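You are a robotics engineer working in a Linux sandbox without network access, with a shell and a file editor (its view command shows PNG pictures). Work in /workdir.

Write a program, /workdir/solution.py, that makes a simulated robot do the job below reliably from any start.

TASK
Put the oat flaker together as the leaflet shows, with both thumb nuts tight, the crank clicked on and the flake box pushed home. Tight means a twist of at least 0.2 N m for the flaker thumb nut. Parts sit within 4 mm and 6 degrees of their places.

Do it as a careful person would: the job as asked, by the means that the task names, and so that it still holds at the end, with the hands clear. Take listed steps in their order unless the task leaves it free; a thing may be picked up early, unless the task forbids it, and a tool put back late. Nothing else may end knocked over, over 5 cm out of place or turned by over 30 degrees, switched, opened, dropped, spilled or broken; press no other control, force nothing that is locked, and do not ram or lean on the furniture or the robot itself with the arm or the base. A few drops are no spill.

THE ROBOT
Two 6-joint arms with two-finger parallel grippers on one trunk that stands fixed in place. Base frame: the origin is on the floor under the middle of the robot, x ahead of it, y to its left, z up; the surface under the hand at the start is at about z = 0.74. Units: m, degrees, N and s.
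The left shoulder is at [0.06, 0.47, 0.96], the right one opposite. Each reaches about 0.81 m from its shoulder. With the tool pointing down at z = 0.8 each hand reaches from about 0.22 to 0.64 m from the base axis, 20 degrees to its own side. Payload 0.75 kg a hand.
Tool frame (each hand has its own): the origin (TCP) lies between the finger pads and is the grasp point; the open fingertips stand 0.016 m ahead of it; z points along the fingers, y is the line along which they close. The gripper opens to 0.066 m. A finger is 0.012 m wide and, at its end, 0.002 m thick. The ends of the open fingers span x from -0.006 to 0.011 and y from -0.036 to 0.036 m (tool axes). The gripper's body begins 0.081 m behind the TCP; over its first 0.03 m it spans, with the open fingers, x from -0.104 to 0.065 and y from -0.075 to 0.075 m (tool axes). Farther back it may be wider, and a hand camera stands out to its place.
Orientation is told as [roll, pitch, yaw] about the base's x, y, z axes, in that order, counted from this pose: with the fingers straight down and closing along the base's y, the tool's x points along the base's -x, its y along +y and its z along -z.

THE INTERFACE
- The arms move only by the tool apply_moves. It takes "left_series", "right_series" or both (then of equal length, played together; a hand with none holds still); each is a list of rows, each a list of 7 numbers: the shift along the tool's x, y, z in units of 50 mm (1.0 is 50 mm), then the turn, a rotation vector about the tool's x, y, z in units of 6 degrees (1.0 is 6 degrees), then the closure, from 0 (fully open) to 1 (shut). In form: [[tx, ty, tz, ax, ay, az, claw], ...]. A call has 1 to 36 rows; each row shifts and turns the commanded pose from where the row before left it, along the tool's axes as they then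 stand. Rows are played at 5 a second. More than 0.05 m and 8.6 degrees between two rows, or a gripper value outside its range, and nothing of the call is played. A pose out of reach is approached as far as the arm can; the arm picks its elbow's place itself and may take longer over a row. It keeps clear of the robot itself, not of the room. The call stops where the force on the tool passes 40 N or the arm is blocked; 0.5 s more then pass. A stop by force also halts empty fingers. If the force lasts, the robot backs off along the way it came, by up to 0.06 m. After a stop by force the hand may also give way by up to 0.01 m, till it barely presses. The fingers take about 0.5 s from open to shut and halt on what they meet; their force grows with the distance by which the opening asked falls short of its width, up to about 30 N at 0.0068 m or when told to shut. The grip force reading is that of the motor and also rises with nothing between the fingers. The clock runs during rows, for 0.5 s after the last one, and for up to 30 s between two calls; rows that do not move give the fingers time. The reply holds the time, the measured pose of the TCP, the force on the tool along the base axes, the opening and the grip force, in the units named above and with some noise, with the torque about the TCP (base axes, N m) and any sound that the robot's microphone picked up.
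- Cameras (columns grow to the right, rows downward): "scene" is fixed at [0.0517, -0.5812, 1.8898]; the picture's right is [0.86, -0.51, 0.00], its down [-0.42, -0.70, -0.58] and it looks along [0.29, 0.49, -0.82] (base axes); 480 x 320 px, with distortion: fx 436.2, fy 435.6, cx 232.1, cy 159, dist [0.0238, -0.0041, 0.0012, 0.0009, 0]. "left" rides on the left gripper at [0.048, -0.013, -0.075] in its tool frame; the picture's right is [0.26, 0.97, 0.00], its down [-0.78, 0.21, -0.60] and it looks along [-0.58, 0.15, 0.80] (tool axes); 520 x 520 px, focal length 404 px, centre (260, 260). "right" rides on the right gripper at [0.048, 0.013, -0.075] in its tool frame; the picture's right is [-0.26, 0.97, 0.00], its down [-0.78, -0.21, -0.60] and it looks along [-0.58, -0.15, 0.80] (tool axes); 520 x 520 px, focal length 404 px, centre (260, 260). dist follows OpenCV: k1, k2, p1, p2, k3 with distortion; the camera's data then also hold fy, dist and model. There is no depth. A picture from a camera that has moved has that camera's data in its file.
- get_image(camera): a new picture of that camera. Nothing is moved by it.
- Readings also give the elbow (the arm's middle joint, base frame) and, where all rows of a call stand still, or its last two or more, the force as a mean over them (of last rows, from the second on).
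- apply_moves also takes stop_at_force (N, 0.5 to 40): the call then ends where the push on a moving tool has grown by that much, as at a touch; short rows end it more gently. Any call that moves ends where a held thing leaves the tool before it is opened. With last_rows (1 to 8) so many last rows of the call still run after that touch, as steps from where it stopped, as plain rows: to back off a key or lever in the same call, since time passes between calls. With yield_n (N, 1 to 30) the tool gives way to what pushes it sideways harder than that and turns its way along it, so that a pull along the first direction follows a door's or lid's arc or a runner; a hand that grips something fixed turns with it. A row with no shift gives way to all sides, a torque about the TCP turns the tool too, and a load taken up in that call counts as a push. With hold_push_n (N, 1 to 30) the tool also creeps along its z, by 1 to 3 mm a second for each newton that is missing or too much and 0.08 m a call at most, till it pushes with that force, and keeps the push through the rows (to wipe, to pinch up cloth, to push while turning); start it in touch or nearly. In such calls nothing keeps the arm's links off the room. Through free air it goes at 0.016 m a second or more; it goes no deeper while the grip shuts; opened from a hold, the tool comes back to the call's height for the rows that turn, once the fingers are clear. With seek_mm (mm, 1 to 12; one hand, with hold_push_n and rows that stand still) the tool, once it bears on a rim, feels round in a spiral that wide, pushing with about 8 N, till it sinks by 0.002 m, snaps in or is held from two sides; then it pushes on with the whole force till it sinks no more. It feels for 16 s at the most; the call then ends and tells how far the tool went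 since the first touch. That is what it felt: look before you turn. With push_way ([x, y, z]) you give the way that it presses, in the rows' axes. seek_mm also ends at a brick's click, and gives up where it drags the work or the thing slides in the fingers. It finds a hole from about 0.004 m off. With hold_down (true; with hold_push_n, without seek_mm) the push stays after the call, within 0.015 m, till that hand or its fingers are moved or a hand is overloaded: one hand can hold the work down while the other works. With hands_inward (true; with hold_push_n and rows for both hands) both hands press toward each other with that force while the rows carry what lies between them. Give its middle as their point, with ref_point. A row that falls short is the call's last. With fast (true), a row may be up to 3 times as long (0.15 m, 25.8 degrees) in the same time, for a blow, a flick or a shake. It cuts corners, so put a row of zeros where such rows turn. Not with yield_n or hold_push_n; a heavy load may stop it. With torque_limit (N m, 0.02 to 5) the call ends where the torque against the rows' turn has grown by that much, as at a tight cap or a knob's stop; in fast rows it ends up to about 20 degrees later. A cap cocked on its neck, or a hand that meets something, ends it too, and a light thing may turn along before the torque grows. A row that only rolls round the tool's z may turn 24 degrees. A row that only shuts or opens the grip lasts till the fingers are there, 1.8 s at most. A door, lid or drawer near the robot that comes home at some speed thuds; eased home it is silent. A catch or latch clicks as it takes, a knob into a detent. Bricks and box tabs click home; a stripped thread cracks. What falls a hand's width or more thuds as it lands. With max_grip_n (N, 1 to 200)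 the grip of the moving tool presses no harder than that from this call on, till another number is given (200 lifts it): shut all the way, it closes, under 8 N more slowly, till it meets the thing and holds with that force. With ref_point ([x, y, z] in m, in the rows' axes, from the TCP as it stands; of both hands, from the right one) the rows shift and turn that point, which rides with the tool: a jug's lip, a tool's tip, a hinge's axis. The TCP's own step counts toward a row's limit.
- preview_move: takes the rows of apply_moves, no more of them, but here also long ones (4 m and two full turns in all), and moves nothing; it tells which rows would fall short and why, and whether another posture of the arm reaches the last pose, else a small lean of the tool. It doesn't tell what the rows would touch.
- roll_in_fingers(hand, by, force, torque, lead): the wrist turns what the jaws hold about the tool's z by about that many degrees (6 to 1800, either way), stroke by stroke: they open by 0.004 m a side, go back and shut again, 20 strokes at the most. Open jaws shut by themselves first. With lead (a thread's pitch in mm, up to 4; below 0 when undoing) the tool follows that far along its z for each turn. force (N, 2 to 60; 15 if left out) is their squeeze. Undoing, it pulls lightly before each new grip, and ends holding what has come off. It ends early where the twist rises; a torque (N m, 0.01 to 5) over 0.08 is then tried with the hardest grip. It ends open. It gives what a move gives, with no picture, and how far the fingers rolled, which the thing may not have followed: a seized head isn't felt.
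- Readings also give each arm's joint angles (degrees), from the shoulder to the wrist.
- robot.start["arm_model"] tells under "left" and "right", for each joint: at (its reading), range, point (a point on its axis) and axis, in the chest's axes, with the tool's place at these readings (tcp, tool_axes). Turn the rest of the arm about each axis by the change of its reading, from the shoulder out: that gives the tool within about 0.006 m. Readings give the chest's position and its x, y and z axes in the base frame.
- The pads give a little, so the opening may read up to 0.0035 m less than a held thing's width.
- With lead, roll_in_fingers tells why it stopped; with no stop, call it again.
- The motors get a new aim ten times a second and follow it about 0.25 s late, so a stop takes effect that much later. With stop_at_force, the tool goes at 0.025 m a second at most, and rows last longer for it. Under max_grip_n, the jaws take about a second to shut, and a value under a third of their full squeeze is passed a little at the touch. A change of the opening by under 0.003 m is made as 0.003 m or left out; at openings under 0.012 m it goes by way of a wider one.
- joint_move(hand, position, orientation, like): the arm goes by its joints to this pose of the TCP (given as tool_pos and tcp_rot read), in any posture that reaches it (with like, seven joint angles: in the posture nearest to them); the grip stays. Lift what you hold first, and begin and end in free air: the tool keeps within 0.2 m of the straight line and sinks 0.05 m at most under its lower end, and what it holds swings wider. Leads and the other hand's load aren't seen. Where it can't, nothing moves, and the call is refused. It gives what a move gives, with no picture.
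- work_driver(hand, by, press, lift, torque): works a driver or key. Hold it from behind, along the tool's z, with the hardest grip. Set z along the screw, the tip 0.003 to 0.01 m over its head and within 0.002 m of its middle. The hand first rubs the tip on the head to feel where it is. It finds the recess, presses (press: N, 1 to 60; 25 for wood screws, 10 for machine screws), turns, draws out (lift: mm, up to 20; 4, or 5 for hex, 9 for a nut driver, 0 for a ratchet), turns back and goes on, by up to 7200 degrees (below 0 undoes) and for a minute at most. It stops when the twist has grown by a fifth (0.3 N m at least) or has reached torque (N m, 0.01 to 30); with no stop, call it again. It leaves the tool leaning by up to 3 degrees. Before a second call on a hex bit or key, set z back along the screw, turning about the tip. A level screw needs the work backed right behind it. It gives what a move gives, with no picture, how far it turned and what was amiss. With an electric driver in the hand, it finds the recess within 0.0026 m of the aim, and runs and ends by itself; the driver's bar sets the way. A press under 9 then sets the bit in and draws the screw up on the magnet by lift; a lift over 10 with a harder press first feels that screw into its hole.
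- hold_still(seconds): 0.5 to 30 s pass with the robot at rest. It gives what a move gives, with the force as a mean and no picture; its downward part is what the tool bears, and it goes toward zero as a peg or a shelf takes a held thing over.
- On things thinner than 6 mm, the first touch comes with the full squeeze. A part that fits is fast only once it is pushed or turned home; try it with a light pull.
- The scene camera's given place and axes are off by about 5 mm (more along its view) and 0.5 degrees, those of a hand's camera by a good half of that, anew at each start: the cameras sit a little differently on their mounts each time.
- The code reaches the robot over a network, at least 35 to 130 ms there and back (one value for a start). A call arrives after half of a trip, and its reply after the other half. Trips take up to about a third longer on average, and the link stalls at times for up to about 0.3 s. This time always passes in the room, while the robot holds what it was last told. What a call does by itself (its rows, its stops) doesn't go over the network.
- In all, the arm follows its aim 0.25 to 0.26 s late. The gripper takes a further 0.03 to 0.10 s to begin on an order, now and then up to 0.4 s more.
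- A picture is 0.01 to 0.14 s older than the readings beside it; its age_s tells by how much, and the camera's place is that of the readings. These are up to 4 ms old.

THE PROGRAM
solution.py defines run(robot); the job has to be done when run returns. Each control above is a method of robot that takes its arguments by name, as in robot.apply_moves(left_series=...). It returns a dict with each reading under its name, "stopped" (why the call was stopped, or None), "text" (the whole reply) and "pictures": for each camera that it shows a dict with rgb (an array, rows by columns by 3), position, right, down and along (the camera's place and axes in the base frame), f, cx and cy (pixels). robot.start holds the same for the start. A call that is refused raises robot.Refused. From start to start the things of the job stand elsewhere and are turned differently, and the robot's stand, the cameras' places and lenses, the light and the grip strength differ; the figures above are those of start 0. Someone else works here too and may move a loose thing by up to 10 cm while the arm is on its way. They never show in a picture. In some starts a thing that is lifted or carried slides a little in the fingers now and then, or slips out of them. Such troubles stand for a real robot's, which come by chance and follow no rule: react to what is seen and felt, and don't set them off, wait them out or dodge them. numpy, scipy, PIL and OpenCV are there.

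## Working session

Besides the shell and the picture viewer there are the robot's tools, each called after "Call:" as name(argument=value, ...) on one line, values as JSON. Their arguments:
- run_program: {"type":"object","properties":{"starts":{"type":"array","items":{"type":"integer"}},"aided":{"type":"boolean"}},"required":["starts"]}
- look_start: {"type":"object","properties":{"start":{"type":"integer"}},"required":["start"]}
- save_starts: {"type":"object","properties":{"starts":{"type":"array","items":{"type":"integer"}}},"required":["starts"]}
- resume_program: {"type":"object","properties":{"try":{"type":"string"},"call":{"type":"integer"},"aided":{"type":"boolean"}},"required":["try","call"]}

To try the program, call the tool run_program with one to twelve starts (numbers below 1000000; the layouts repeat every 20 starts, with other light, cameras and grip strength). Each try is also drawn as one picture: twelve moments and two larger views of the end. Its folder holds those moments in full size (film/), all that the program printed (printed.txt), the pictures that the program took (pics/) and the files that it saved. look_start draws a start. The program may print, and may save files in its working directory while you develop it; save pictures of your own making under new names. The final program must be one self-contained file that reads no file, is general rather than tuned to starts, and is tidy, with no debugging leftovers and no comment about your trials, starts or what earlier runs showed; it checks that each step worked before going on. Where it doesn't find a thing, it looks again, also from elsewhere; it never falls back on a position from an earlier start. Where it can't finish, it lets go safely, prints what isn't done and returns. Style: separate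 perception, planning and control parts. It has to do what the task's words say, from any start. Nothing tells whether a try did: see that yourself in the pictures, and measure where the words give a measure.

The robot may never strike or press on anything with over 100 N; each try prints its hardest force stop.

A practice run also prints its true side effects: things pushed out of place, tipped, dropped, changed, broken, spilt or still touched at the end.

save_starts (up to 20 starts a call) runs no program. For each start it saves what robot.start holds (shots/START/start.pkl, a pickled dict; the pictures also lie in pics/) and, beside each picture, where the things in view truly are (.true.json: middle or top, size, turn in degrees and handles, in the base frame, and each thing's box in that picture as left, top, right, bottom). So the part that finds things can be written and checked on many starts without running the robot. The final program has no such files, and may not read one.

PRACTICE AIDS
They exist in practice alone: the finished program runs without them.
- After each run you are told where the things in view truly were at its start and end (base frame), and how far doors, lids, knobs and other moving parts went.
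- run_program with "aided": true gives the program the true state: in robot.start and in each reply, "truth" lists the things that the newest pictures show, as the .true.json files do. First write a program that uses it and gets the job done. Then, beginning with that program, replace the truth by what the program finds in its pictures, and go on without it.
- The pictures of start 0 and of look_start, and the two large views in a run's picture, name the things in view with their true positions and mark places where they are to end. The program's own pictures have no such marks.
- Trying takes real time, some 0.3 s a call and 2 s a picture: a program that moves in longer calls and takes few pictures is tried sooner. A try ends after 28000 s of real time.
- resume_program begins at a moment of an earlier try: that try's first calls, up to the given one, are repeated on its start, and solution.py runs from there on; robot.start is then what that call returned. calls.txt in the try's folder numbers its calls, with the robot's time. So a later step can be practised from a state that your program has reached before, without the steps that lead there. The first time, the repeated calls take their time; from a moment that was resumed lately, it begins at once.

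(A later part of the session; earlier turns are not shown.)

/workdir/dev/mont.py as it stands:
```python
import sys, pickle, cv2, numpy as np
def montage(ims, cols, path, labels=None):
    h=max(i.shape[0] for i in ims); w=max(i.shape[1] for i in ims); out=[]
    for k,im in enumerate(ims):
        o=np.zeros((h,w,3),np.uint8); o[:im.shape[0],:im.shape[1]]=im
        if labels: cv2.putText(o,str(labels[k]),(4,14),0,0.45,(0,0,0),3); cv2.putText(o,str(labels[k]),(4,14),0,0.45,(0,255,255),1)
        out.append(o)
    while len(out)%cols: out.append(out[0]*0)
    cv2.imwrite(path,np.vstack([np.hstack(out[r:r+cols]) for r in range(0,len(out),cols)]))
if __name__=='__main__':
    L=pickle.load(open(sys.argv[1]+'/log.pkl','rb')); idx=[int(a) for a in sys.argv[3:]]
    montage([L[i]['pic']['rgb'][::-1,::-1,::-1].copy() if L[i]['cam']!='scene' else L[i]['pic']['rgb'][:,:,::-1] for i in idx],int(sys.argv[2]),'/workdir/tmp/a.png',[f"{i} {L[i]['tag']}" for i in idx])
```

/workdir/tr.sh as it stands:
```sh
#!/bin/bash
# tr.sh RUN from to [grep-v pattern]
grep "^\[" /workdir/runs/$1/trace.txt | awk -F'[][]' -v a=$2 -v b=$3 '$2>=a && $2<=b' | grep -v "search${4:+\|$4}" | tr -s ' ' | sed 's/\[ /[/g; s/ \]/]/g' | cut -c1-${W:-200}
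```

Call:
run_program(starts=[60,61,62,63,64,65,66,67,68,69,70,71])

```text
start 60: the program ran to its end; ended at 1499 s after 825 calls; force stops 0; side effects: none; picture: runs/040_start60/film.png
truly, at the start (base frame, m): short-axle roller middle [0.58, -0.209, 0.759], turned -150.0 degrees; long-axle roller middle [0.514, -0.21, 0.759], turned 145.0 degrees; bearing block middle [0.404, 0.248, 0.758], turned -75.0 degrees; bearing block middle [0.387, 0.311, 0.758], turned -75.0 degrees; flaker cover middle [0.49, 0.295, 0.755], turned -75.0 degrees; hopper middle [0.594, 0.311, 0.78], turned 15.0 degrees; flake box middle [0.476, 0.392, 0.77], turned -75.0 degrees; flaker thumb nut middle [0.4, -0.262, 0.757], turned -102.0 degrees; flaker thumb nut middle [0.346, -0.25, 0.757], turned -102.0 degrees; crank middle [0.408, -0.189, 0.755], turned 168.0 degrees; flaker fittings tray middle [0.467, -0.215, 0.745], turned -102.0 degrees; flaker parts tray middle [0.485, 0.333, 0.745], turned -75.0 degrees; oat flaker frame middle [0.525, 0.03, 0.817], turned -90.0 degrees
truly, at the end (base frame, m): short-axle roller middle [0.451, 0.038, 0.832], turned 7.0 degrees; long-axle roller middle [0.422, 0.022, 0.832], turned 7.0 degrees; bearing block middle [0.431, 0.075, 0.851], turned -83.0 degrees; bearing block middle [0.441, 0.0, 0.851], turned 97.0 degrees; flaker cover middle [0.435, 0.037, 0.876], turned -83.0 degrees; hopper middle [0.435, 0.036, 0.909], turned 97.0 degrees; flake box middle [0.419, 0.036, 0.78], turned -83.0 degrees; flaker thumb nut middle [0.479, 0.006, 0.886], turned 39.0 degrees; flaker thumb nut middle [0.392, 0.07, 0.886], turned -142.0 degrees; crank middle [0.431, -0.058, 0.805], turned -175.0 degrees; flaker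 parts tray middle [0.485, 0.333, 0.745], turned -75.0 degrees; brown gift box lid flap middle [0.465, -0.589, 0.741], turned to 0.0 degrees (shut 90.0, open 0.0); flaker fittings tray middle [0.469, -0.215, 0.745], turned -102.0 degrees; brown gift box left lid wing middle [0.365, -0.682, 0.741], turned to 0.0 degrees (shut 90.0, open 0.0); brown gift box lid middle [0.465, -0.685, 0.741], turned to 0.0 degrees (shut 90.0, open 0.0)
truly, parts that move: brown gift box lid flap turns from 90 (shut) to 0 (open) degrees: 0 at the start, 0 to 0 on the way, 0 at the end; brown gift box lid turns from 90 (shut) to 0 (open) degrees: 0 at the start, 0 to 0 on the way, 0 at the end; brown gift box right lid wing turns from 90 (shut) to 0 (open) degrees: 0 at the start, 0 to 0 on the way, 0 at the end; brown gift box left lid wing turns from 90 (shut) to 0 (open) degrees: 0 at the start, 0 to 0 on the way, 0 at the end
[708] Mishap: a part slipped out of the left hand.
[819] The oat flaker is put together.
real 1919s cpu 105s pics 173

start 61: the program ran to its end; ended at 1373 s after 778 calls; force stops 0; side effects: none; picture: runs/040_start61/film.png
truly, at the start (base frame, m): short-axle roller middle [0.551, -0.261, 0.759], turned -144.0 degrees; long-axle roller middle [0.485, -0.268, 0.759], turned 151.0 degrees; bearing block middle [0.363, 0.224, 0.758], turned -66.0 degrees; bearing block middle [0.337, 0.283, 0.758], turned -66.0 degrees; flaker cover middle [0.441, 0.282, 0.755], turned -66.0 degrees; hopper middle [0.542, 0.314, 0.78], turned 24.0 degrees; flake box middle [0.413, 0.377, 0.77], turned -66.0 degrees; flaker thumb nut middle [0.377, -0.331, 0.757], turned -97.0 degrees; flaker thumb nut middle [0.323, -0.325, 0.757], turned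 -97.0 degrees; crank middle [0.378, -0.258, 0.755], turned 173.0 degrees; oat flaker frame middle [0.475, -0.02, 0.817], turned -90.0 degrees; flaker parts tray middle [0.43, 0.319, 0.745], turned -66.0 degrees; flaker fittings tray middle [0.439, -0.278, 0.745], turned -97.0 degrees; flaker leaflet middle [0.731, 0.038, 0.873], turned -92.0 degrees
truly, at the end (base frame, m): short-axle roller middle [0.447, 0.034, 0.832], turned 0.0 degrees; long-axle roller middle [0.416, 0.02, 0.832], turned 0.0 degrees; bearing block middle [0.432, 0.072, 0.851], turned -90.0 degrees; bearing block middle [0.432, -0.003, 0.851], turned -90.0 degrees; flaker cover middle [0.432, 0.034, 0.876], turned -90.0 degrees; hopper middle [0.432, 0.033, 0.909], turned -90.0 degrees; flake box middle [0.414, 0.034, 0.78], turned -90.0 degrees; flaker thumb nut middle [0.47, -0.003, 0.886], turned 66.0 degrees; flaker thumb nut middle [0.392, 0.071, 0.886], turned -146.0 degrees; crank middle [0.416, -0.06, 0.805], turned 1.0 degrees; flaker parts tray middle [0.43, 0.319, 0.745], turned -66.0 degrees; flaker fittings tray middle [0.438, -0.278, 0.745], turned -97.0 degrees; brown gift box lid flap middle [0.415, -0.639, 0.741], turned to 0.0 degrees (shut 90.0, open 0.0); brown gift box left lid wing middle [0.315, -0.732, 0.741], turned to 0.0 degrees (shut 90.0, open 0.0); brown gift box lid middle [0.415, -0.735, 0.741], turned to 0.0 degrees (shut 90.0, open 0.0)
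truly, parts that move: brown gift box lid flap turns from 90 (shut) to 0 (open) degrees: 0 at the start, 0 to 0 on the way, 0 at the end; brown gift box left lid wing turns from 90 (shut) to 0 (open) degrees: 0 at the start, 0 to 0 on the way, 0 at the end; brown gift box lid turns from 90 (shut) to 0 (open) degrees: 0 at the start, 0 to 0 on the way, 0 at the end; brown gift box right lid wing turns from 90 (shut) to 0 (open) degrees: 0 at the start, 0 to 0 on the way, 0 at the end
[772] The oat flaker is put together.
real 1839s cpu 92s pics 167

start 62: the program ran to its end; ended at 1347 s after 744 calls; force stops 0; side effects: none; picture: runs/040_start62/film.png
truly, at the start (base frame, m): short-axle roller middle [0.593, -0.2, 0.759], turned -138.0 degrees; long-axle roller middle [0.528, -0.215, 0.759], turned 157.0 degrees; bearing block middle [0.39, 0.267, 0.758], turned -91.0 degrees; bearing block middle [0.391, 0.332, 0.758], turned -91.0 degrees; flaker cover middle [0.485, 0.287, 0.755], turned -91.0 degrees; hopper middle [0.59, 0.274, 0.78], turned -1.0 degrees; flake box middle [0.5, 0.385, 0.77], turned -91.0 degrees; flaker thumb nut middle [0.427, -0.29, 0.757], turned -90.0 degrees; flaker thumb nut middle [0.372, -0.289, 0.757], turned -90.0 degrees; crank middle [0.42, -0.217, 0.755], turned 180.0 degrees; oat flaker frame middle [0.525, 0.08, 0.817], turned -90.0 degrees; flaker parts tray middle [0.491, 0.325, 0.745], turned -91.0 degrees; flaker fittings tray middle [0.483, -0.23, 0.745], turned -90.0 degrees
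truly, at the end (base frame, m): short-axle roller middle [0.446, 0.021, 0.832], turned 85.0 degrees; long-axle roller middle [0.415, 0.013, 0.832], turned -6.0 degrees; bearing block middle [0.435, 0.062, 0.851], turned 84.0 degrees; bearing block middle [0.428, -0.013, 0.851], turned 84.0 degrees; flaker cover middle [0.431, 0.024, 0.876], turned 84.0 degrees; hopper middle [0.431, 0.023, 0.909], turned 84.0 degrees; flake box middle [0.415, 0.027, 0.78], turned -96.0 degrees; flaker thumb nut middle [0.466, -0.016, 0.886], turned -6.0 degrees; flaker thumb nut middle [0.397, 0.066, 0.886], turned -10.0 degrees; crank middle [0.406, -0.066, 0.805], turned 2.0 degrees; brown gift box lid flap middle [0.465, -0.539, 0.741], turned to 0.0 degrees (shut 90.0, open 0.0); flaker parts tray middle [0.491, 0.325, 0.745], turned -91.0 degrees; brown gift box left lid wing middle [0.365, -0.632, 0.741], turned to 0.0 degrees (shut 90.0, open 0.0); flaker fittings tray middle [0.482, -0.23, 0.745], turned -90.0 degrees; brown gift box lid middle [0.465, -0.635, 0.741], turned to 0.0 degrees (shut 90.0, open 0.0); brown gift box right lid wing middle [0.566, -0.632, 0.741], turned to 0.0 degrees (shut 90.0, open 0.0)
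truly, parts that move: brown gift box lid flap turns from 90 (shut) to 0 (open) degrees: 0 at the start, 0 to 0 on the way, 0 at the end; brown gift box lid turns from 90 (shut) to 0 (open) degrees: 0 at the start, 0 to 0 on the way, 0 at the end; brown gift box right lid wing turns from 90 (shut) to 0 (open) degrees: 0 at the start, 0 to 0 on the way, 0 at the end; brown gift box left lid wing turns from 90 (shut) to 0 (open) degrees: 0 at the start, 0 to 0 on the way, 0 at the end; brown gift box left back ear turns from 90 (shut) to 0 (open) degrees: 0 at the start, 0 to 0 on the way, 0 at the end
[738] The oat flaker is put together.
real 1816s cpu 84s pics 161

start 63: the program ran to its end; ended at 1543 s after 841 calls; force stops 0; side effects: none; picture: runs/040_start63/film.png
truly, at the start (base frame, m): short-axle roller middle [0.572, -0.281, 0.759], turned -133.0 degrees; long-axle roller middle [0.508, -0.301, 0.759], turned 162.0 degrees; bearing block middle [0.391, 0.224, 0.758], turned -75.0 degrees; bearing block middle [0.374, 0.287, 0.758], turned -75.0 degrees; flaker cover middle [0.477, 0.27, 0.755], turned -75.0 degrees; hopper middle [0.582, 0.285, 0.78], turned 15.0 degrees; flake box middle [0.465, 0.368, 0.77], turned -75.0 degrees; flaker thumb nut middle [0.415, -0.385, 0.757], turned -85.0 degrees; flaker thumb nut middle [0.36, -0.389, 0.757], turned -85.0 degrees; crank middle [0.401, -0.312, 0.755], turned -175.0 degrees; flaker parts tray middle [0.472, 0.308, 0.745], turned -75.0 degrees; oat flaker frame middle [0.525, -0.02, 0.817], turned -90.0 degrees; flaker fittings tray middle [0.464, -0.32, 0.745], turned -85.0 degrees
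truly, at the end (base frame, m): short-axle roller middle [0.451, 0.03, 0.832], turned -1.0 degrees; long-axle roller middle [0.421, 0.018, 0.832], turned -1.0 degrees; bearing block middle [0.437, 0.069, 0.851], turned -91.0 degrees; bearing block middle [0.436, -0.006, 0.851], turned 89.0 degrees; flaker cover middle [0.437, 0.03, 0.876], turned 89.0 degrees; hopper middle [0.437, 0.03, 0.909], turned 89.0 degrees; flake box middle [0.419, 0.032, 0.78], turned -91.0 degrees; flaker thumb nut middle [0.475, -0.006, 0.886], turned 137.0 degrees; flaker thumb nut middle [0.398, 0.069, 0.886], turned 47.0 degrees; crank middle [0.419, -0.062, 0.805], turned 178.0 degrees; flaker fittings tray middle [0.463, -0.32, 0.745], turned -85.0 degrees; flaker parts tray middle [0.472, 0.308, 0.745], turned -75.0 degrees; brown gift box lid flap middle [0.465, -0.639, 0.741], turned to 0.0 degrees (shut 90.0, open 0.0); brown gift box left lid wing middle [0.365, -0.732, 0.741], turned to 0.0 degrees (shut 90.0, open 0.0)
truly, parts that move: brown gift box lid flap turns from 90 (shut) to 0 (open) degrees: 0 at the start, 0 to 0 on the way, 0 at the end; brown gift box left lid wing turns from 90 (shut) to 0 (open) degrees: 0 at the start, 0 to 0 on the way, 0 at the end; brown gift box lid turns from 90 (shut) to 0 (open) degrees: 0 at the start, 0 to 0 on the way, 0 at the end; brown gift box right lid wing turns from 90 (shut) to 0 (open) degrees: 0 at the start, 0 to 0 on the way, 0 at the end
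[835] The oat flaker is put together.
real 2003s cpu 114s pics 188

start 64: the program ran to its end; ended at 1416 s after 803 calls; force stops 0; side effects: none; picture: runs/040_start64/film.png
truly, at the start (base frame, m): short-axle roller middle [0.603, -0.149, 0.759], turned -136.0 degrees; long-axle roller middle [0.539, -0.166, 0.759], turned 159.0 degrees; bearing block middle [0.365, 0.285, 0.758], turned -101.0 degrees; bearing block middle [0.377, 0.349, 0.758], turned -101.0 degrees; flaker cover middle [0.462, 0.288, 0.755], turned -101.0 degrees; hopper middle [0.563, 0.256, 0.78], turned -11.0 degrees; flake box middle [0.494, 0.382, 0.77], turned -101.0 degrees; flaker thumb nut middle [0.441, -0.244, 0.757], turned -88.0 degrees; flaker thumb nut middle [0.386, -0.245, 0.757], turned -88.0 degrees; crank middle [0.431, -0.171, 0.755], turned -178.0 degrees; oat flaker frame middle [0.525, 0.03, 0.817], turned -90.0 degrees; flaker fittings tray middle [0.494, -0.182, 0.745], turned -88.0 degrees; flaker parts tray middle [0.475, 0.324, 0.745], turned -101.0 degrees
truly, at the end (base frame, m): short-axle roller middle [0.437, 0.02, 0.832], turned 91.0 degrees; long-axle roller middle [0.405, 0.009, 0.832], turned -2.0 degrees; bearing block middle [0.422, 0.059, 0.851], turned 88.0 degrees; bearing block middle [0.42, -0.015, 0.851], turned 88.0 degrees; flaker cover middle [0.421, 0.021, 0.876], turned -91.0 degrees; hopper middle [0.421, 0.021, 0.909], turned 88.0 degrees; flake box middle [0.404, 0.022, 0.78], turned -92.0 degrees; flaker thumb nut middle [0.459, -0.017, 0.886], turned 89.0 degrees; flaker thumb nut middle [0.384, 0.06, 0.886], turned -164.0 degrees; crank middle [0.402, -0.071, 0.805], turned 176.0 degrees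; flaker parts tray middle [0.475, 0.324, 0.745], turned -101.0 degrees; brown gift box lid flap middle [0.465, -0.589, 0.741], turned to 0.0 degrees (shut 90.0, open 0.0); brown gift box left lid wing middle [0.365, -0.682, 0.741], turned to 0.0 degrees (shut 90.0, open 0.0); flaker fittings tray middle [0.497, -0.181, 0.745], turned -89.0 degrees; brown gift box lid middle [0.465, -0.685, 0.741], turned to 0.0 degrees (shut 90.0, open 0.0)
truly, parts that move: brown gift box lid flap turns from 90 (shut) to 0 (open) degrees: 0 at the start, 0 to 0 on the way, 0 at the end; brown gift box lid turns from 90 (shut) to 0 (open) degrees: 0 at the start, 0 to 0 on the way, 0 at the end; brown gift box right lid wing turns from 90 (shut) to 0 (open) degrees: 0 at the start, 0 to 0 on the way, 0 at the end; brown gift box left lid wing turns from 90 (shut) to 0 (open) degrees: 0 at the start, 0 to 0 on the way, 0 at the end
[590] Mishap: the hopper is no longer where it was.
[797] The oat flaker is put together.
real 1827s cpu 88s pics 167

start 65: the program ran to its end; ended at 1513 s after 830 calls; force stops 0; side effects: none; picture: runs/040_start65/film.png
truly, at the start (base frame, m): short-axle roller middle [0.58, -0.199, 0.759], turned -121.0 degrees; long-axle roller middle [0.522, -0.232, 0.759], turned 174.0 degrees; bearing block middle [0.371, 0.27, 0.758], turned -90.0 degrees; bearing block middle [0.371, 0.335, 0.758], turned -90.0 degrees; flaker cover middle [0.466, 0.292, 0.755], turned -90.0 degrees; hopper middle [0.571, 0.279, 0.78], turned 0.0 degrees; flake box middle [0.479, 0.39, 0.77], turned -90.0 degrees; flaker thumb nut middle [0.447, -0.332, 0.757], turned -74.0 degrees; flaker thumb nut middle [0.394, -0.348, 0.757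], turned -74.0 degrees; crank middle [0.419, -0.264, 0.755], turned -164.0 degrees; flaker parts tray middle [0.471, 0.33, 0.745], turned -90.0 degrees; oat flaker frame middle [0.525, 0.08, 0.817], turned -90.0 degrees; flaker fittings tray middle [0.483, -0.259, 0.745], turned -74.0 degrees
truly, at the end (base frame, m): short-axle roller middle [0.45, 0.032, 0.832], turned -1.0 degrees; long-axle roller middle [0.418, 0.018, 0.832], turned -1.0 degrees; bearing block middle [0.435, 0.069, 0.851], turned -91.0 degrees; bearing block middle [0.433, -0.006, 0.851], turned 89.0 degrees; flaker cover middle [0.433, 0.031, 0.876], turned -91.0 degrees; hopper middle [0.434, 0.031, 0.909], turned 90.0 degrees; flake box middle [0.416, 0.031, 0.78], turned -92.0 degrees; flaker thumb nut middle [0.472, -0.007, 0.886], turned 32.0 degrees; flaker thumb nut middle [0.395, 0.068, 0.886], turned 6.0 degrees; crank middle [0.417, -0.062, 0.805], turned 0.0 degrees; flaker parts tray middle [0.471, 0.33, 0.745], turned -90.0 degrees; brown gift box lid flap middle [0.465, -0.539, 0.741], turned to 0.0 degrees (shut 90.0, open 0.0); brown gift box left lid wing middle [0.365, -0.632, 0.741], turned to 0.0 degrees (shut 90.0, open 0.0); flaker fittings tray middle [0.483, -0.259, 0.745], turned -74.0 degrees; brown gift box lid middle [0.465, -0.635, 0.741], turned to 0.0 degrees (shut 90.0, open 0.0); brown gift box right lid wing middle [0.566, -0.632, 0.741], turned to 0.0 degrees (shut 90.0, open 0.0)
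truly, parts that move: brown gift box lid flap turns from 90 (shut) to 0 (open) degrees: 0 at the start, 0 to 0 on the way, 0 at the end; brown gift box lid turns from 90 (shut) to 0 (open) degrees: 0 at the start, 0 to 0 on the way, 0 at the end; brown gift box right lid wing turns from 90 (shut) to 0 (open) degrees: 0 at the start, 0 to 0 on the way, 0 at the end; brown gift box back wall turns from 90 (shut) to 0 (open) degrees: -0 at the start, -0 to -0 on the way, -0 at the end; brown gift box left lid wing turns from 90 (shut) to 0 (open) degrees: 0 at the start, 0 to 0 on the way, 0 at the end; brown gift box left back ear turns from 90 (shut) to 0 (open) degrees: 0 at the start, 0 to 0 on the way, 0 at the end
[304] Mishap: the thumb nut is no longer where it was.
[606] Mishap: a part slipped out of the left hand.
[823] The oat flaker is put together.
real 1961s cpu 189s pics 180

start 66: the program ran to its end; ended at 1392 s after 797 calls; force stops 0; side effects: none; picture: runs/040_start66/film.png
truly, at the start (base frame, m): short-axle roller middle [0.535, -0.197, 0.759], turned -142.0 degrees; long-axle roller middle [0.469, -0.207, 0.759], turned 153.0 degrees; bearing block middle [0.343, 0.273, 0.758], turned -82.0 degrees; bearing block middle [0.334, 0.337, 0.758], turned -82.0 degrees; flaker cover middle [0.434, 0.308, 0.755], turned -82.0 degrees; hopper middle [0.54, 0.31, 0.78], turned 8.0 degrees; flake box middle [0.433, 0.406, 0.77], turned -82.0 degrees; flaker thumb nut middle [0.364, -0.275, 0.757], turned -94.0 degrees; flaker thumb nut middle [0.31, -0.271, 0.757], turned -94.0 degrees; crank middle [0.362, -0.201, 0.755], turned 176.0 degrees; flaker parts tray middle [0.434, 0.346, 0.745], turned -82.0 degrees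; oat flaker frame middle [0.475, 0.08, 0.817], turned -90.0 degrees; flaker fittings tray middle [0.424, -0.219, 0.745], turned -94.0 degrees; flaker leaflet middle [0.737, 0.126, 0.873], turned -82.0 degrees
truly, at the end (base frame, m): short-axle roller middle [0.445, 0.028, 0.832], turned 0.0 degrees; long-axle roller middle [0.413, 0.013, 0.832], turned 0.0 degrees; bearing block middle [0.43, -0.011, 0.851], turned -90.0 degrees; bearing block middle [0.43, 0.064, 0.851], turned -90.0 degrees; flaker cover middle [0.43, 0.026, 0.876], turned -90.0 degrees; hopper middle [0.43, 0.025, 0.909], turned -90.0 degrees; flake box middle [0.412, 0.026, 0.78], turned -90.0 degrees; flaker thumb nut middle [0.468, -0.01, 0.886], turned 52.0 degrees; flaker thumb nut middle [0.39, 0.064, 0.886], turned -150.0 degrees; crank middle [0.413, -0.067, 0.805], turned 1.0 degrees; flaker parts tray middle [0.434, 0.346, 0.745], turned -82.0 degrees; brown gift box lid flap middle [0.415, -0.539, 0.741], turned to 0.0 degrees (shut 90.0, open 0.0); brown gift box left lid wing middle [0.315, -0.632, 0.741], turned to 0.0 degrees (shut 90.0, open 0.0); flaker fittings tray middle [0.423, -0.219, 0.745], turned -94.0 degrees; brown gift box lid middle [0.415, -0.635, 0.741], turned to 0.0 degrees (shut 90.0, open 0.0); brown gift box right lid wing middle [0.516, -0.632, 0.741], turned to 0.0 degrees (shut 90.0, open 0.0)
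truly, parts that move: brown gift box lid flap turns from 90 (shut) to 0 (open) degrees: 0 at the start, 0 to 0 on the way, 0 at the end; brown gift box lid turns from 90 (shut) to 0 (open) degrees: 0 at the start, 0 to 0 on the way, 0 at the end; brown gift box left lid wing turns from 90 (shut) to 0 (open) degrees: 0 at the start, 0 to 0 on the way, 0 at the end; brown gift box right lid wing turns from 90 (shut) to 0 (open) degrees: 0 at the start, 0 to 0 on the way, 0 at the end; brown gift box left back ear turns from 90 (shut) to 0 (open) degrees: 0 at the start, 0 to 0 on the way, 0 at the end
[791] The oat flaker is put together.
real 1825s cpu 87s pics 162

start 67: the program ran to its end; ended at 1466 s after 856 calls; force stops 0; side effects: none; picture: runs/040_start67/film.png
truly, at the start (base frame, m): short-axle roller middle [0.51, -0.156, 0.759], turned -140.0 degrees; long-axle roller middle [0.445, -0.168, 0.759], turned 155.0 degrees; bearing block middle [0.311, 0.419, 0.758], turned -116.0 degrees; bearing block middle [0.339, 0.477, 0.758], turned -116.0 degrees; flaker cover middle [0.407, 0.398, 0.755], turned -116.0 degrees; hopper middle [0.496, 0.342, 0.78], turned -26.0 degrees; flake box middle [0.461, 0.48, 0.77], turned -116.0 degrees; flaker thumb nut middle [0.341, -0.238, 0.757], turned -93.0 degrees; flaker thumb nut middle [0.286, -0.236, 0.757], turned -93.0 degrees; crank middle [0.337, -0.165, 0.755], turned 177.0 degrees; oat flaker frame middle [0.475, 0.13, 0.817], turned -90.0 degrees; flaker fittings tray middle [0.399, -0.181, 0.745], turned -93.0 degrees; flaker parts tray middle [0.428, 0.43, 0.745], turned -116.0 degrees; flaker leaflet middle [0.731, 0.136, 0.873], turned -92.0 degrees
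truly, at the end (base frame, m): short-axle roller middle [0.445, 0.028, 0.832], turned 2.0 degrees; long-axle roller middle [0.414, 0.012, 0.832], turned 2.0 degrees; bearing block middle [0.429, 0.064, 0.851], turned 92.0 degrees; bearing block middle [0.43, -0.011, 0.851], turned 92.0 degrees; flaker cover middle [0.43, 0.026, 0.876], turned -88.0 degrees; hopper middle [0.429, 0.025, 0.909], turned 92.0 degrees; flake box middle [0.413, 0.025, 0.78], turned -88.0 degrees; flaker thumb nut middle [0.389, 0.062, 0.886], turned -168.0 degrees; flaker thumb nut middle [0.47, -0.01, 0.886], turned 166.0 degrees; crank middle [0.418, -0.068, 0.805], turned 2.0 degrees; flaker parts tray middle [0.428, 0.43, 0.745], turned -116.0 degrees; brown gift box lid flap middle [0.415, -0.489, 0.741], turned to 0.0 degrees (shut 90.0, open 0.0); brown gift box left lid wing middle [0.315, -0.582, 0.741], turned to 0.0 degrees (shut 90.0, open 0.0); brown gift box lid middle [0.415, -0.585, 0.741], turned to 0.0 degrees (shut 90.0, open 0.0); brown gift box right lid wing middle [0.515, -0.582, 0.741], turned to 0.0 degrees (shut 90.0, open 0.0); flaker fittings tray middle [0.401, -0.181, 0.745], turned -93.0 degrees
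truly, parts that move: brown gift box lid flap turns from 90 (shut) to 0 (open) degrees: 0 at the start, 0 to 0 on the way, 0 at the end; brown gift box lid turns from 90 (shut) to 0 (open) degrees: 0 at the start, 0 to 0 on the way, 0 at the end; brown gift box left lid wing turns from 90 (shut) to 0 (open) degrees: 0 at the start, 0 to 0 on the way, 0 at the end; brown gift box right lid wing turns from 90 (shut) to 0 (open) degrees: 0 at the start, 0 to 0 on the way, 0 at the end
[850] The oat flaker is put together.
real 1897s cpu 103s pics 175

start 68: the program ran to its end; ended at 1441 s after 810 calls; force stops 0; side effects: none; picture: runs/040_start68/film.png
truly, at the start (base frame, m): short-axle roller middle [0.597, -0.289, 0.759], turned -132.0 degrees; long-axle roller middle [0.534, -0.311, 0.759], turned 163.0 degrees; bearing block middle [0.371, 0.224, 0.758], turned -84.0 degrees; bearing block middle [0.364, 0.288, 0.758], turned -84.0 degrees; flaker cover middle [0.463, 0.256, 0.755], turned -84.0 degrees; hopper middle [0.569, 0.256, 0.78], turned 6.0 degrees; flake box middle [0.465, 0.355, 0.77], turned -84.0 degrees; flaker thumb nut middle [0.442, -0.395, 0.757], turned -84.0 degrees; flaker thumb nut middle [0.387, -0.4, 0.757], turned -84.0 degrees; crank middle [0.427, -0.323, 0.755], turned -174.0 degrees; flaker parts tray middle [0.464, 0.295, 0.745], turned -84.0 degrees; oat flaker frame middle [0.525, -0.02, 0.817], turned -90.0 degrees
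truly, at the end (base frame, m): short-axle roller middle [0.459, 0.046, 0.832], turned -1.0 degrees; long-axle roller middle [0.427, 0.034, 0.832], turned -1.0 degrees; bearing block middle [0.444, 0.085, 0.851], turned 89.0 degrees; bearing block middle [0.443, 0.01, 0.851], turned 89.0 degrees; flaker cover middle [0.443, 0.047, 0.876], turned 89.0 degrees; hopper middle [0.444, 0.046, 0.909], turned 89.0 degrees; flake box middle [0.426, 0.048, 0.78], turned -91.0 degrees; flaker thumb nut middle [0.481, 0.01, 0.886], turned 48.0 degrees; flaker thumb nut middle [0.405, 0.085, 0.886], turned 88.0 degrees; crank middle [0.426, -0.046, 0.805], turned 0.0 degrees; flaker fittings tray middle [0.49, -0.33, 0.745], turned -84.0 degrees; flaker parts tray middle [0.464, 0.295, 0.745], turned -84.0 degrees; brown gift box lid flap middle [0.465, -0.639, 0.741], turned to 0.0 degrees (shut 90.0, open 0.0); brown gift box left lid wing middle [0.365, -0.732, 0.741], turned to 0.0 degrees (shut 90.0, open 0.0)
truly, parts that move: brown gift box lid flap turns from 90 (shut) to 0 (open) degrees: 0 at the start, 0 to 0 on the way, 0 at the end; brown gift box left lid wing turns from 90 (shut) to 0 (open) degrees: 0 at the start, 0 to 0 on the way, 0 at the end; brown gift box lid turns from 90 (shut) to 0 (open) degrees: 0 at the start, 0 to 0 on the way, 0 at the end; brown gift box right lid wing turns from 90 (shut) to 0 (open) degrees: 0 at the start, 0 to 0 on the way, 0 at the end; brown gift box left back ear turns from 90 (shut) to 0 (open) degrees: 0 at the start, 0 to 0 on the way, 0 at the end
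[804] The oat flaker is put together.
real 1853s cpu 91s pics 167

start 69: the program ran to its end; ended at 1462 s after 835 calls; force stops 0; side effects: none; picture: runs/040_start69/film.png
truly, at the start (base frame, m): short-axle roller middle [0.641, -0.31, 0.759], turned -154.0 degrees; long-axle roller middle [0.574, -0.307, 0.759], turned 141.0 degrees; bearing block middle [0.425, 0.156, 0.758], turned -90.0 degrees; bearing block middle [0.425, 0.221, 0.758], turned -90.0 degrees; flaker cover middle [0.52, 0.178, 0.755], turned -90.0 degrees; hopper middle [0.625, 0.165, 0.78], turned 0.0 degrees; flake box middle [0.533, 0.276, 0.77], turned -90.0 degrees; flaker thumb nut middle [0.457, -0.351, 0.757], turned -106.0 degrees; flaker thumb nut middle [0.404, -0.336, 0.757], turned -106.0 degrees; crank middle [0.47, -0.279, 0.755], turned 164.0 degrees; flaker parts tray middle [0.525, 0.216, 0.745], turned -90.0 degrees; oat flaker frame middle [0.575, -0.02, 0.817], turned -90.0 degrees
truly, at the end (base frame, m): short-axle roller middle [0.458, 0.018, 0.832], turned 95.0 degrees; long-axle roller middle [0.428, 0.002, 0.832], turned 4.0 degrees; bearing block middle [0.44, 0.056, 0.851], turned -86.0 degrees; bearing block middle [0.446, -0.019, 0.851], turned -86.0 degrees; flaker cover middle [0.443, 0.017, 0.876], turned -86.0 degrees; hopper middle [0.443, 0.018, 0.909], turned -86.0 degrees; flake box middle [0.426, 0.017, 0.78], turned -86.0 degrees; flaker thumb nut middle [0.484, -0.016, 0.886], turned 153.0 degrees; flaker thumb nut middle [0.402, 0.053, 0.886], turned 164.0 degrees; crank middle [0.434, -0.078, 0.805], turned 6.0 degrees; flaker fittings tray middle [0.526, -0.309, 0.745], turned -106.0 degrees; flaker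 parts tray middle [0.525, 0.216, 0.745], turned -90.0 degrees; brown gift box lid flap middle [0.515, -0.639, 0.741], turned to 0.0 degrees (shut 90.0, open 0.0); brown gift box left lid wing middle [0.415, -0.732, 0.741], turned to 0.0 degrees (shut 90.0, open 0.0)
truly, parts that move: brown gift box lid flap turns from 90 (shut) to 0 (open) degrees: 0 at the start, 0 to 0 on the way, 0 at the end; brown gift box lid turns from 90 (shut) to 0 (open) degrees: 0 at the start, 0 to 0 on the way, 0 at the end; brown gift box left lid wing turns from 90 (shut) to 0 (open) degrees: 0 at the start, 0 to 0 on the way, 0 at the end; brown gift box right lid wing turns from 90 (shut) to 0 (open) degrees: 0 at the start, 0 to 0 on the way, 0 at the end
[829] The oat flaker is put together.
real 1893s cpu 112s pics 184

start 70: the program ran to its end; ended at 1519 s after 815 calls; force stops 0; side effects: none; picture: runs/040_start70/film.png
truly, at the start (base frame, m): short-axle roller middle [0.634, -0.194, 0.759], turned -151.0 degrees; long-axle roller middle [0.567, -0.194, 0.759], turned 144.0 degrees; bearing block middle [0.425, 0.367, 0.758], turned -83.0 degrees; bearing block middle [0.417, 0.431, 0.758], turned -83.0 degrees; flaker cover middle [0.517, 0.401, 0.755], turned -83.0 degrees; hopper middle [0.622, 0.402, 0.78], turned 7.0 degrees; flake box middle [0.517, 0.5, 0.77], turned -83.0 degrees; flaker thumb nut middle [0.452, -0.244, 0.757], turned -103.0 degrees; flaker thumb nut middle [0.399, -0.232, 0.757], turned -103.0 degrees; crank middle [0.462, -0.172, 0.755], turned 167.0 degrees; flaker parts tray middle [0.517, 0.439, 0.745], turned -83.0 degrees; oat flaker frame middle [0.575, 0.13, 0.817], turned -90.0 degrees; flaker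 fittings tray middle [0.52, -0.198, 0.745], turned -103.0 degrees
truly, at the end (base frame, m): short-axle roller middle [0.436, 0.047, 0.832], turned 90.0 degrees; long-axle roller middle [0.404, 0.037, 0.832], turned -1.0 degrees; bearing block middle [0.419, 0.012, 0.851], turned -92.0 degrees; bearing block middle [0.422, 0.087, 0.851], turned -92.0 degrees; flaker cover middle [0.42, 0.05, 0.876], turned 89.0 degrees; hopper middle [0.421, 0.05, 0.909], turned 88.0 degrees; flake box middle [0.404, 0.049, 0.78], turned -91.0 degrees; flaker thumb nut middle [0.459, 0.012, 0.886], turned 118.0 degrees; flaker thumb nut middle [0.383, 0.088, 0.886], turned 162.0 degrees; crank middle [0.404, -0.043, 0.805], turned -1.0 degrees; brown gift box left lid wing middle [0.415, -0.582, 0.741], turned to 0.0 degrees (shut 90.0, open 0.0); flaker parts tray middle [0.517, 0.439, 0.745], turned -83.0 degrees; brown gift box lid flap middle [0.515, -0.489, 0.741], turned to 0.0 degrees (shut 90.0, open 0.0); brown gift box lid middle [0.515, -0.585, 0.741], turned to 0.0 degrees (shut 90.0, open 0.0); brown gift box left back ear middle [0.405, -0.686, 0.741], turned to 0.0 degrees (shut 90.0, open 0.0); flaker fittings tray middle [0.522, -0.198, 0.745], turned -103.0 degrees
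truly, parts that move: brown gift box lid flap turns from 90 (shut) to 0 (open) degrees: 0 at the start, 0 to 0 on the way, 0 at the end; brown gift box left lid wing turns from 90 (shut) to 0 (open) degrees: 0 at the start, 0 to 0 on the way, 0 at the end; brown gift box lid turns from 90 (shut) to 0 (open) degrees: 0 at the start, 0 to 0 on the way, 0 at the end; brown gift box right lid wing turns from 90 (shut) to 0 (open) degrees: 0 at the start, 0 to 0 on the way, 0 at the end; brown gift box left back ear turns from 90 (shut) to 0 (open) degrees: 0 at the start, 0 to 0 on the way, 0 at the end
[513] Mishap: the thumb nut is not seen on its stud.
[809] The oat flaker is put together.
real 2014s cpu 89s pics 169

start 71: the program ran to its end; ended at 1428 s after 800 calls; force stops 0; side effects: none; picture: runs/040_start71/film.png
truly, at the start (base frame, m): short-axle roller middle [0.645, -0.26, 0.759], turned -137.0 degrees; long-axle roller middle [0.58, -0.276, 0.759], turned 158.0 degrees; bearing block middle [0.423, 0.186, 0.758], turned -89.0 degrees; bearing block middle [0.422, 0.251, 0.758], turned -89.0 degrees; flaker cover middle [0.518, 0.21, 0.755], turned -89.0 degrees; hopper middle [0.623, 0.201, 0.78], turned 1.0 degrees; flake box middle [0.529, 0.309, 0.77], turned -89.0 degrees; flaker thumb nut middle [0.481, -0.353, 0.757], turned -89.0 degrees; flaker thumb nut middle [0.426, -0.353, 0.757], turned -89.0 degrees; crank middle [0.473, -0.28, 0.755], turned -179.0 degrees; oat flaker frame middle [0.575, -0.02, 0.817], turned -90.0 degrees; flaker fittings tray middle [0.535, -0.292, 0.745], turned -89.0 degrees; flaker parts tray middle [0.522, 0.249, 0.745], turned -89.0 degrees
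truly, at the end (base frame, m): short-axle roller middle [0.449, 0.024, 0.832], turned 95.0 degrees; long-axle roller middle [0.419, 0.009, 0.832], turned 2.0 degrees; bearing block middle [0.433, 0.061, 0.851], turned -88.0 degrees; bearing block middle [0.435, -0.013, 0.851], turned 92.0 degrees; flaker cover middle [0.435, 0.023, 0.876], turned -88.0 degrees; hopper middle [0.434, 0.024, 0.909], turned -88.0 degrees; flake box middle [0.417, 0.023, 0.78], turned -88.0 degrees; flaker thumb nut middle [0.474, -0.012, 0.886], turned -93.0 degrees; flaker thumb nut middle [0.394, 0.059, 0.886], turned 72.0 degrees; crank middle [0.421, -0.071, 0.805], turned -179.0 degrees; flaker fittings tray middle [0.538, -0.291, 0.745], turned -90.0 degrees; flaker parts tray middle [0.522, 0.249, 0.745], turned -89.0 degrees; brown gift box lid flap middle [0.515, -0.639, 0.741], turned to 0.0 degrees (shut 90.0, open 0.0); brown gift box left lid wing middle [0.415, -0.732, 0.741], turned to 0.0 degrees (shut 90.0, open 0.0)
truly, parts that move: brown gift box lid flap turns from 90 (shut) to 0 (open) degrees: 0 at the start, 0 to 0 on the way, 0 at the end; brown gift box left lid wing turns from 90 (shut) to 0 (open) degrees: 0 at the start, 0 to 0 on the way, 0 at the end; brown gift box lid turns from 90 (shut) to 0 (open) degrees: 0 at the start, 0 to 0 on the way, 0 at the end
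[794] The oat flaker is put together.
real 1949s cpu 85s pics 163
```

```bash
cd /workdir; W=170 ./tr.sh 040_start70 440 535 "cam " | head -60
```

```text
[444] pic103 track flaker q0.57 s277 at [423.3 45.7 739.1] -1.6 [0.2 -0.5 -0.6 -0.1 -0.2 0.1]
[444] pic103 track thumb nut q0.59 s51 at [384.6 83.7 872.5] -1.8 [-0.3 -0.4 0.7 1.3 0.5 -0.2]
[444] pic104 track flaker q0.00 s0 at [423. 45.9 739.7] -1.6 [0. 0. 0. 0. 0. 0.]
[444] inspect thumb nut None [-0.3 -0.4 0.6 1.2 0.4 -0.1] [0. 0. 0. 0. 0. 0.]
[444] CHECKPOINT fit thumb nut
[447] pic105 track thumb nut q0.81 s32 at [452.1 -248.5 742.3] 6.0 [0.1 0.2 -0.1 -0. -0. -0.1]
[447] pic105 track crank q0.69 s64 at [498.4 -146.2 751.5] -13.7 [0.2 0.3 -0.8 0. -0. 0.1]
[447] loose [('crank', [498, -146, 753]), ('thumb nut', [452, -248, 743])]
[447] direct right 34 righting 34
[447] plan thumb nut cost 34 width 26 gap 48 pick z [-0.38 0.17 -0.91] x-24 m23 put z [0.37 0.2 -0.91] x-152 m13 
[451] pic106 track thumb nut q0.69 s57 at [452.6 -246.9 742.5] 6.4 [0.6 1.5 -0. -0.1 -0.3 0.7]
[453] pic107 track thumb nut q0.69 s75 at [452.8 -247.2 742.8] 6.3 [0.2 -0.3 0.3 -0.1 -0.2 -0.1]
[458] at grip [0.63 -0.58 -0.32 -0.07 -0.1 -0.24]
[461] pic108 track thumb nut q0.79 s94 at [453.7 -246.7 790.2] 6.5 [0.7 -0.4 0.4 -1.1 -0.6 -0.1]
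[461] held [-0.48 0.12 -1.13 -0.72 0.89 0.38] gap 0.0252
[461] CHECKPOINT holding
[467] pic109 track thumb nut q0.78 s89 at [459. 7.2 919.] -121.3 [0.1 0. -0.2 0. 0.3 -0.1]
[467] held [-0.46 0.12 -0.93 -0.8 1.11 0.54] gap 0.0252
[467] pic109 track flaker q0.65 s143 at [421. 44.4 739.9] -1.4 [-1.9 -1.4 0.2 0.1 0.4 0.2]
[468] pic110 track flaker q0.63 s415 at [426.1 43.9 740.] -1.4 [3.2 -1.9 0.3 -0.4 -0.3 0.2]
[468] pic110 track thumb nut q0.75 s27 at [462.1 8.4 919.7] -121.1 [0.8 1.7 -0.1 0.1 -0.2 -0.]
[468] gauged [-1.2 0.9 46.3 -0.2 0.4 0.3] [0.4 -0.1 1.3]
[470] pic111 track thumb nut q0.74 s84 at [458.2 5.4 899.] -121.1 [-0.2 -0.1 0.1 -0. -0. -0.1]
[470] held [-0.37 0.12 -1.14 -0.75 1.09 0.61] gap 0.0252
[470] pic111 track flaker q0.57 s183 at [421.1 43.9 739.8] -1.6 [-0.3 -0.5 -0.1 -0.3 0.1 0.]
[471] pic112 track flaker q0.63 s416 at [426.1 43.9 740.] -1.5 [4.7 -0.5 0.1 -0.4 -0.6 0.2]
[471] pic112 track thumb nut q0.72 s24 at [461.7 6.7 899.4] -121.0 [0.3 0.4 -0.4 0. -0. -0.]
[471] gauged [-1.5 -0.9 26. -0.1 0.3 0.5] [0.3 0. 0.6]
[475] lined up [-1. -0.8 21.3 0.1 0.1 0.4] [-2.4 -2.2 -0.4]
[476] advance [-0.8 -1.3 11.5 -0.3 0.5 0.] [0.3 -0.7 1.]
[477] advance [-0.7 -1. 5.7 -0. 0.2 0.] [0.3 0.8 6.8]
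[478] pic113 track thumb nut q0.69 s81 at [459. 5.3 878.5] -121.6 [-0.3 -0. -0.1 -0.7 1.8 -0.1]
[478] held [-0.05 0.26 -1.21 -0.96 3.02 0.76] gap 0.0248
[478] pic113 track flaker q0.53 s169 at [422. 43.7 739.5] -1.5 [0.9 -0.6 -0.6 -0.3 -0.3 0.1]
[479] pic114 track flaker q0.61 s396 at [426.3 44.1 739.9] -1.5 [5.3 -0.2 -0.3 -0.3 -0.5 0.1]
[479] pic114 track thumb nut q0.72 s18 at [463.6 6.7 878.8] -121.6 [0.6 0.6 -0.1 0. -0. -0.]
[479] gauged [-0.2 -1. 5.3 -0.6 2. -0.1] [0.3 0.8 6.8]
[482] strokes left 30 65
[488] pic115 track flaker q0.62 s214 at [423.3 47.5 737.8] -1.6 [0.3 1.6 -1.8 0.2 -0.2 0.1]
[488] pic115 track thumb nut q0.62 s65 at [460.5 7.8 876.5] -1.5 [-0.3 -1.1 -1.3 0.1 0.3 0.]
[488] nut 0 5.7 [0.4 -0.6 1.8]
[496] pic116 track flaker q0.58 s187 at [423.8 47.7 737.8] -1.7 [0.8 0.5 -1.8 0.2 -0.3 -0.1]
[496] pic116 track thumb nut q0.63 s84 at [460.6 7.9 876.3] -1.6 [-0.3 -1.1 -0.3 0.1 0.1 0.1]
[496] nut 1 5.4 [-3.8 6.7 -1.1]
[513] pic117 track flaker q0.54 s181 at [424.2 47.7 737.7] -1.8 [1. 0.4 -2. 0.2 -0.4 -0.1]
[513] pic117 track thumb nut q0.63 s85 at [460.9 8.3 875.] -1.7 [-0.1 -0.9 -1.3 -0.1 0.1 0.]
[513] Mishap: the thumb nut is not seen on its stud.
[522] pic118 track flaker q0.60 s449 at [425. 45.9 738.4] -1.7 [1.8 -1.4 -1.3 -0.1 -0.3 -0.]
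[524] pic119 track flaker q0.60 s433 at [422.5 45. 738.8] -1.7 [-1.9 -1. -0.9 -0.2 0. 0.]
[524] pic119 track thumb nut q0.73 s47 at [459.8 5.7 876.1] -1.7 [-0.7 -1.6 0.7 -1.6 2. 0.1]
[524] pic119 track thumb nut q0.71 s44 at [460.2 6. 875.6] -1.2 [-0.3 -1.3 3.7 -1.7 1.6 0.5]
[524] pic119 track thumb nut q0.75 s48 at [458.8 4.9 876.8] -1.9 [-1.7 -2.4 -2. -2.3 2.8 -0.2]
[524] inspect thumb nut 0 [-0.9 -1.9 0.8 -2. 2.4 0.] [0. 0. 4. 0. 0. 0.]
[524] strokes left 30 65
[529] pic120 track flaker q0.62 s223 at [423.7 47.7 737.8] -1.6 [1.1 2.4 -1.9 0.2 -0.2 0.]
[529] pic120 track thumb nut q0.64 s65 at [460.6 8.1 875.2] -1.6 [-0.4 -1. -2.6 -0. 0.3 0.]
[529] nut 0 4.4 [0.4 0.1 1.3]
```

View /workdir/runs/040_start70/film.png

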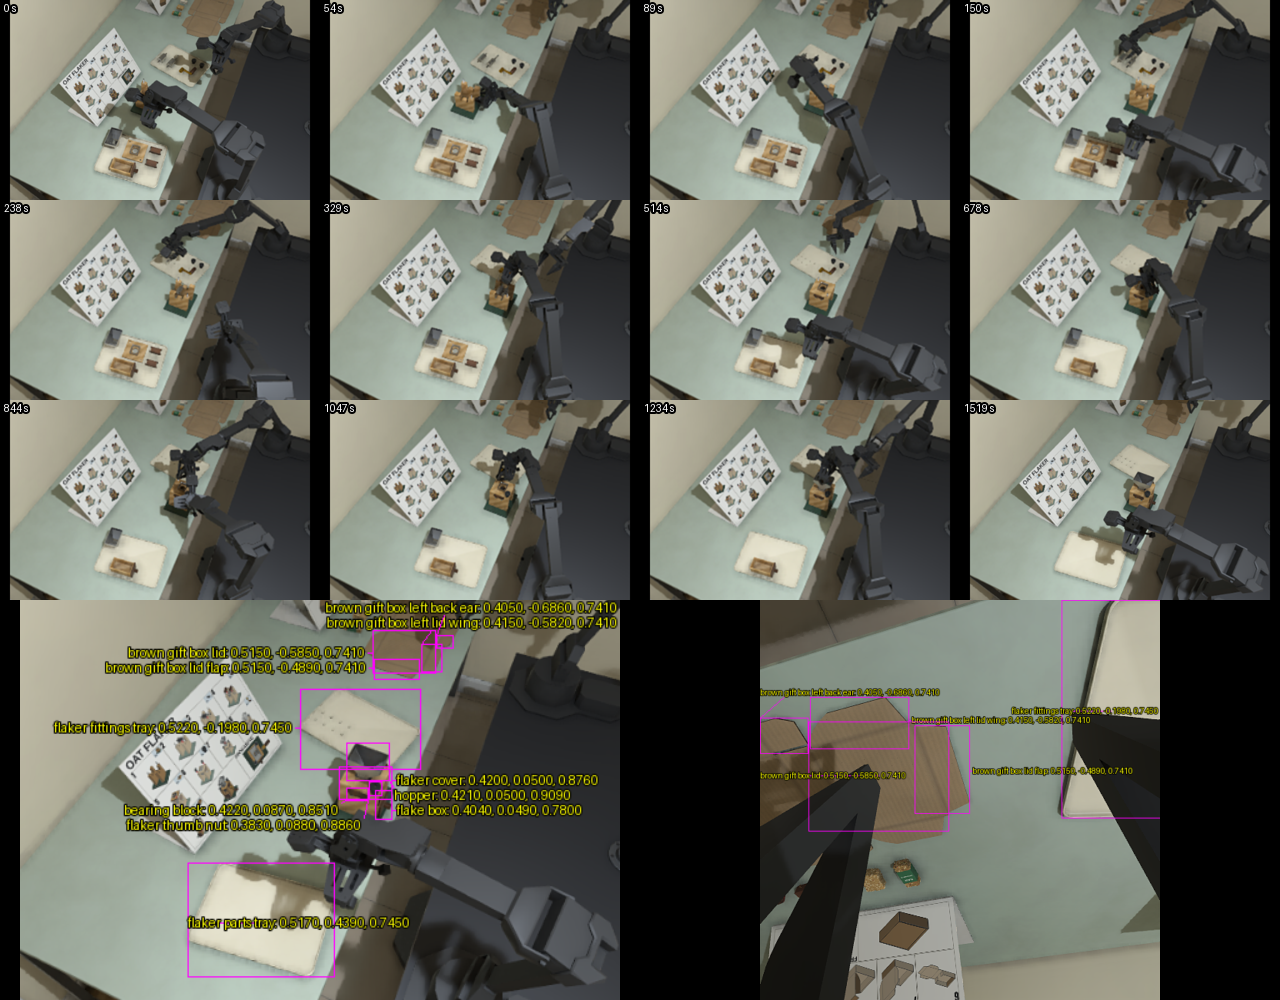

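```bash
cd /workdir && cat dev/t10.py dev/lib.py
```

```text
from lib import *
import re
FL=[FRAME]+[joined([(FRAME,SAME),*[(s.kind.shape,s.seat@(pose(about(EY,-90)) if s.kind is CRANK else SAME)) for s in LEAFLET[:i]]],'flaker') for i in range(1,11)]
out=[]
for run in sys.argv[1:]:
    L=load(run); tr=open(f'/workdir/runs/{run}/trace.txt').read()
    cks=[int(m) for m in re.findall(r'\[(\d+)\] CHECKPOINT fit',tr)]+[99999]
    for i,c in enumerate(cks):
        ns=[n for n,p in enumerate(L['pics']) if p['call']<=c and any(f['name'] in('frame','flaker') for f in p['fits'])][-(6 if i==0 else 2):]
        for n in ns:
            p=L['pics'][n]; pic=picture(p); f=[f for f in p['fits'] if f['name'] in('frame','flaker')][0]; frame=f['result'][0]
            hands=[(Shape(r),T) for r,T in f['others'] if r[0][0]==FINGER]
            for j,truth in ((i-1,1),(i,0)):
                if not 0<=j<10: continue
                st=LEAFLET[j]; oth=[(FL[j],frame),*hands]
                for d in ((0,) if truth else (0,st.entry)):
                    g=frame@before_seat(st,d)@(pose(about(EY,-90)) if st.kind is CRANK else SAME)
                    s=pic.track(st.kind.shape,g,firmness(spread(4,5)),oth)
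                    if s.support>20: out.append((j,truth,s.quality,pic.colour_lead(st.kind.shape,s.place,oth),int(run.split('start')[1]),n))
o=np.array(out)
for j in range(10):
    for t in (1,0):
        m=o[(o[:,0]==j)&(o[:,1]==t)]
        if len(m): print(f'{LEAFLET[j].kind.shape.name:14s}',t,len(m),'q',np.percentile(m[:,2],[0,10,50,90,100]),'lead',np.percentile(m[:,3],[0,10,50,90,100]),m[(m[:,3]*(1 if t else -1)).argmin(),4:].astype(int))
import os; os.environ['OPENBLAS_NUM_THREADS']='1'
import sys,pickle,json,time,glob
for _f in sorted(glob.glob('/workdir/src/*.py')): exec(compile(open(_f).read(),_f,'exec'))
from mont import montage
np.set_printoptions(precision=2,suppress=True,linewidth=200)
def overlay(pic,items,k=1.0):
    im=cv2.resize((255*(pic.rgb[:,:,::-1]/255.)**.75).astype('uint8'),None,fx=k,fy=k,interpolation=cv2.INTER_CUBIC if k>1 else cv2.INTER_AREA)
    for i,(sh,T) in enumerate(items):
        S=pic.usable(pic.outline(sh,T,items[:i]+items[i+1:]+pic.fingers,4/k))
        for u,w in zip(S.pixels,S.weights): cv2.circle(im,tuple(np.round(((u+.5)*k-.5)*16).astype(int)),10,(0,0,255) if w==1 else (255,0,0),-1,cv2.LINE_AA,4)
    return im[::-1,::-1].copy()
def load(run):
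    L=pickle.load(open(glob.glob(f'/workdir/runs/{run}/log.pkl')[0],'rb'))
    for p in L['pics']: p['shot']['rgb']=cv2.imdecode(p['shot']['rgb'],1)
    return L
def read_tool(r,s): return pose(Rotation.from_euler("xyz", r[s+"_tcp_rot"], degrees=True).as_matrix() @ TOOL_DOWN,r[s+'_tool_pos'])
def picture(p): return Picture(p['shot'],p['tool']@p['mount'],p['black'],(Shape(finger_solids(p['gap'])),p['tool']))
def commanded(L,s):
    C=None
    for i,(n,kw,r) in enumerate(L['calls']):
        if n=='joint_move' and kw['hand']==s: C=pose(Rotation.from_euler("xyz",kw['orientation'],degrees=True).as_matrix()@TOOL_DOWN,kw['position'])
        elif n=='apply_moves' and s+'_series' in kw and C is not None:
            for row in kw[s+'_series']: C=C@pose(turn(np.radians(row[3:6])*6),np.array(row[:3])*.05)
        else: continue
        yield i+1,C,r
        if r['stopped']: C=read_tool(r,s)
def fits(run,name,kind='track'):
    L=load(run)
    for n,p in enumerate(L['pics']):
        for f in p['fits']:
            if f['name']==name and f['kind']==kind and f['result'] and f['result'][3]>0: yield n,p,f,[(Shape(r),T) for r,T in f['others']]
def checkpoint(run,call):
    d={k:v for k,v in globals().items() if isinstance(v,(Shape,Kind,type))}
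    d.update({f'{k}.shape':v.shape for k,v in list(d.items()) if isinstance(v,Kind)}); d.update({f'step{i}':s for i,s in enumerate(LEAFLET)}); d['robot']=None
    class U(pickle.Unpickler):
        def persistent_load(s,k): return d[k]
    return U(open(f'/workdir/runs/{run}/ck_{call}.pkl','rb')).load()[0]
```

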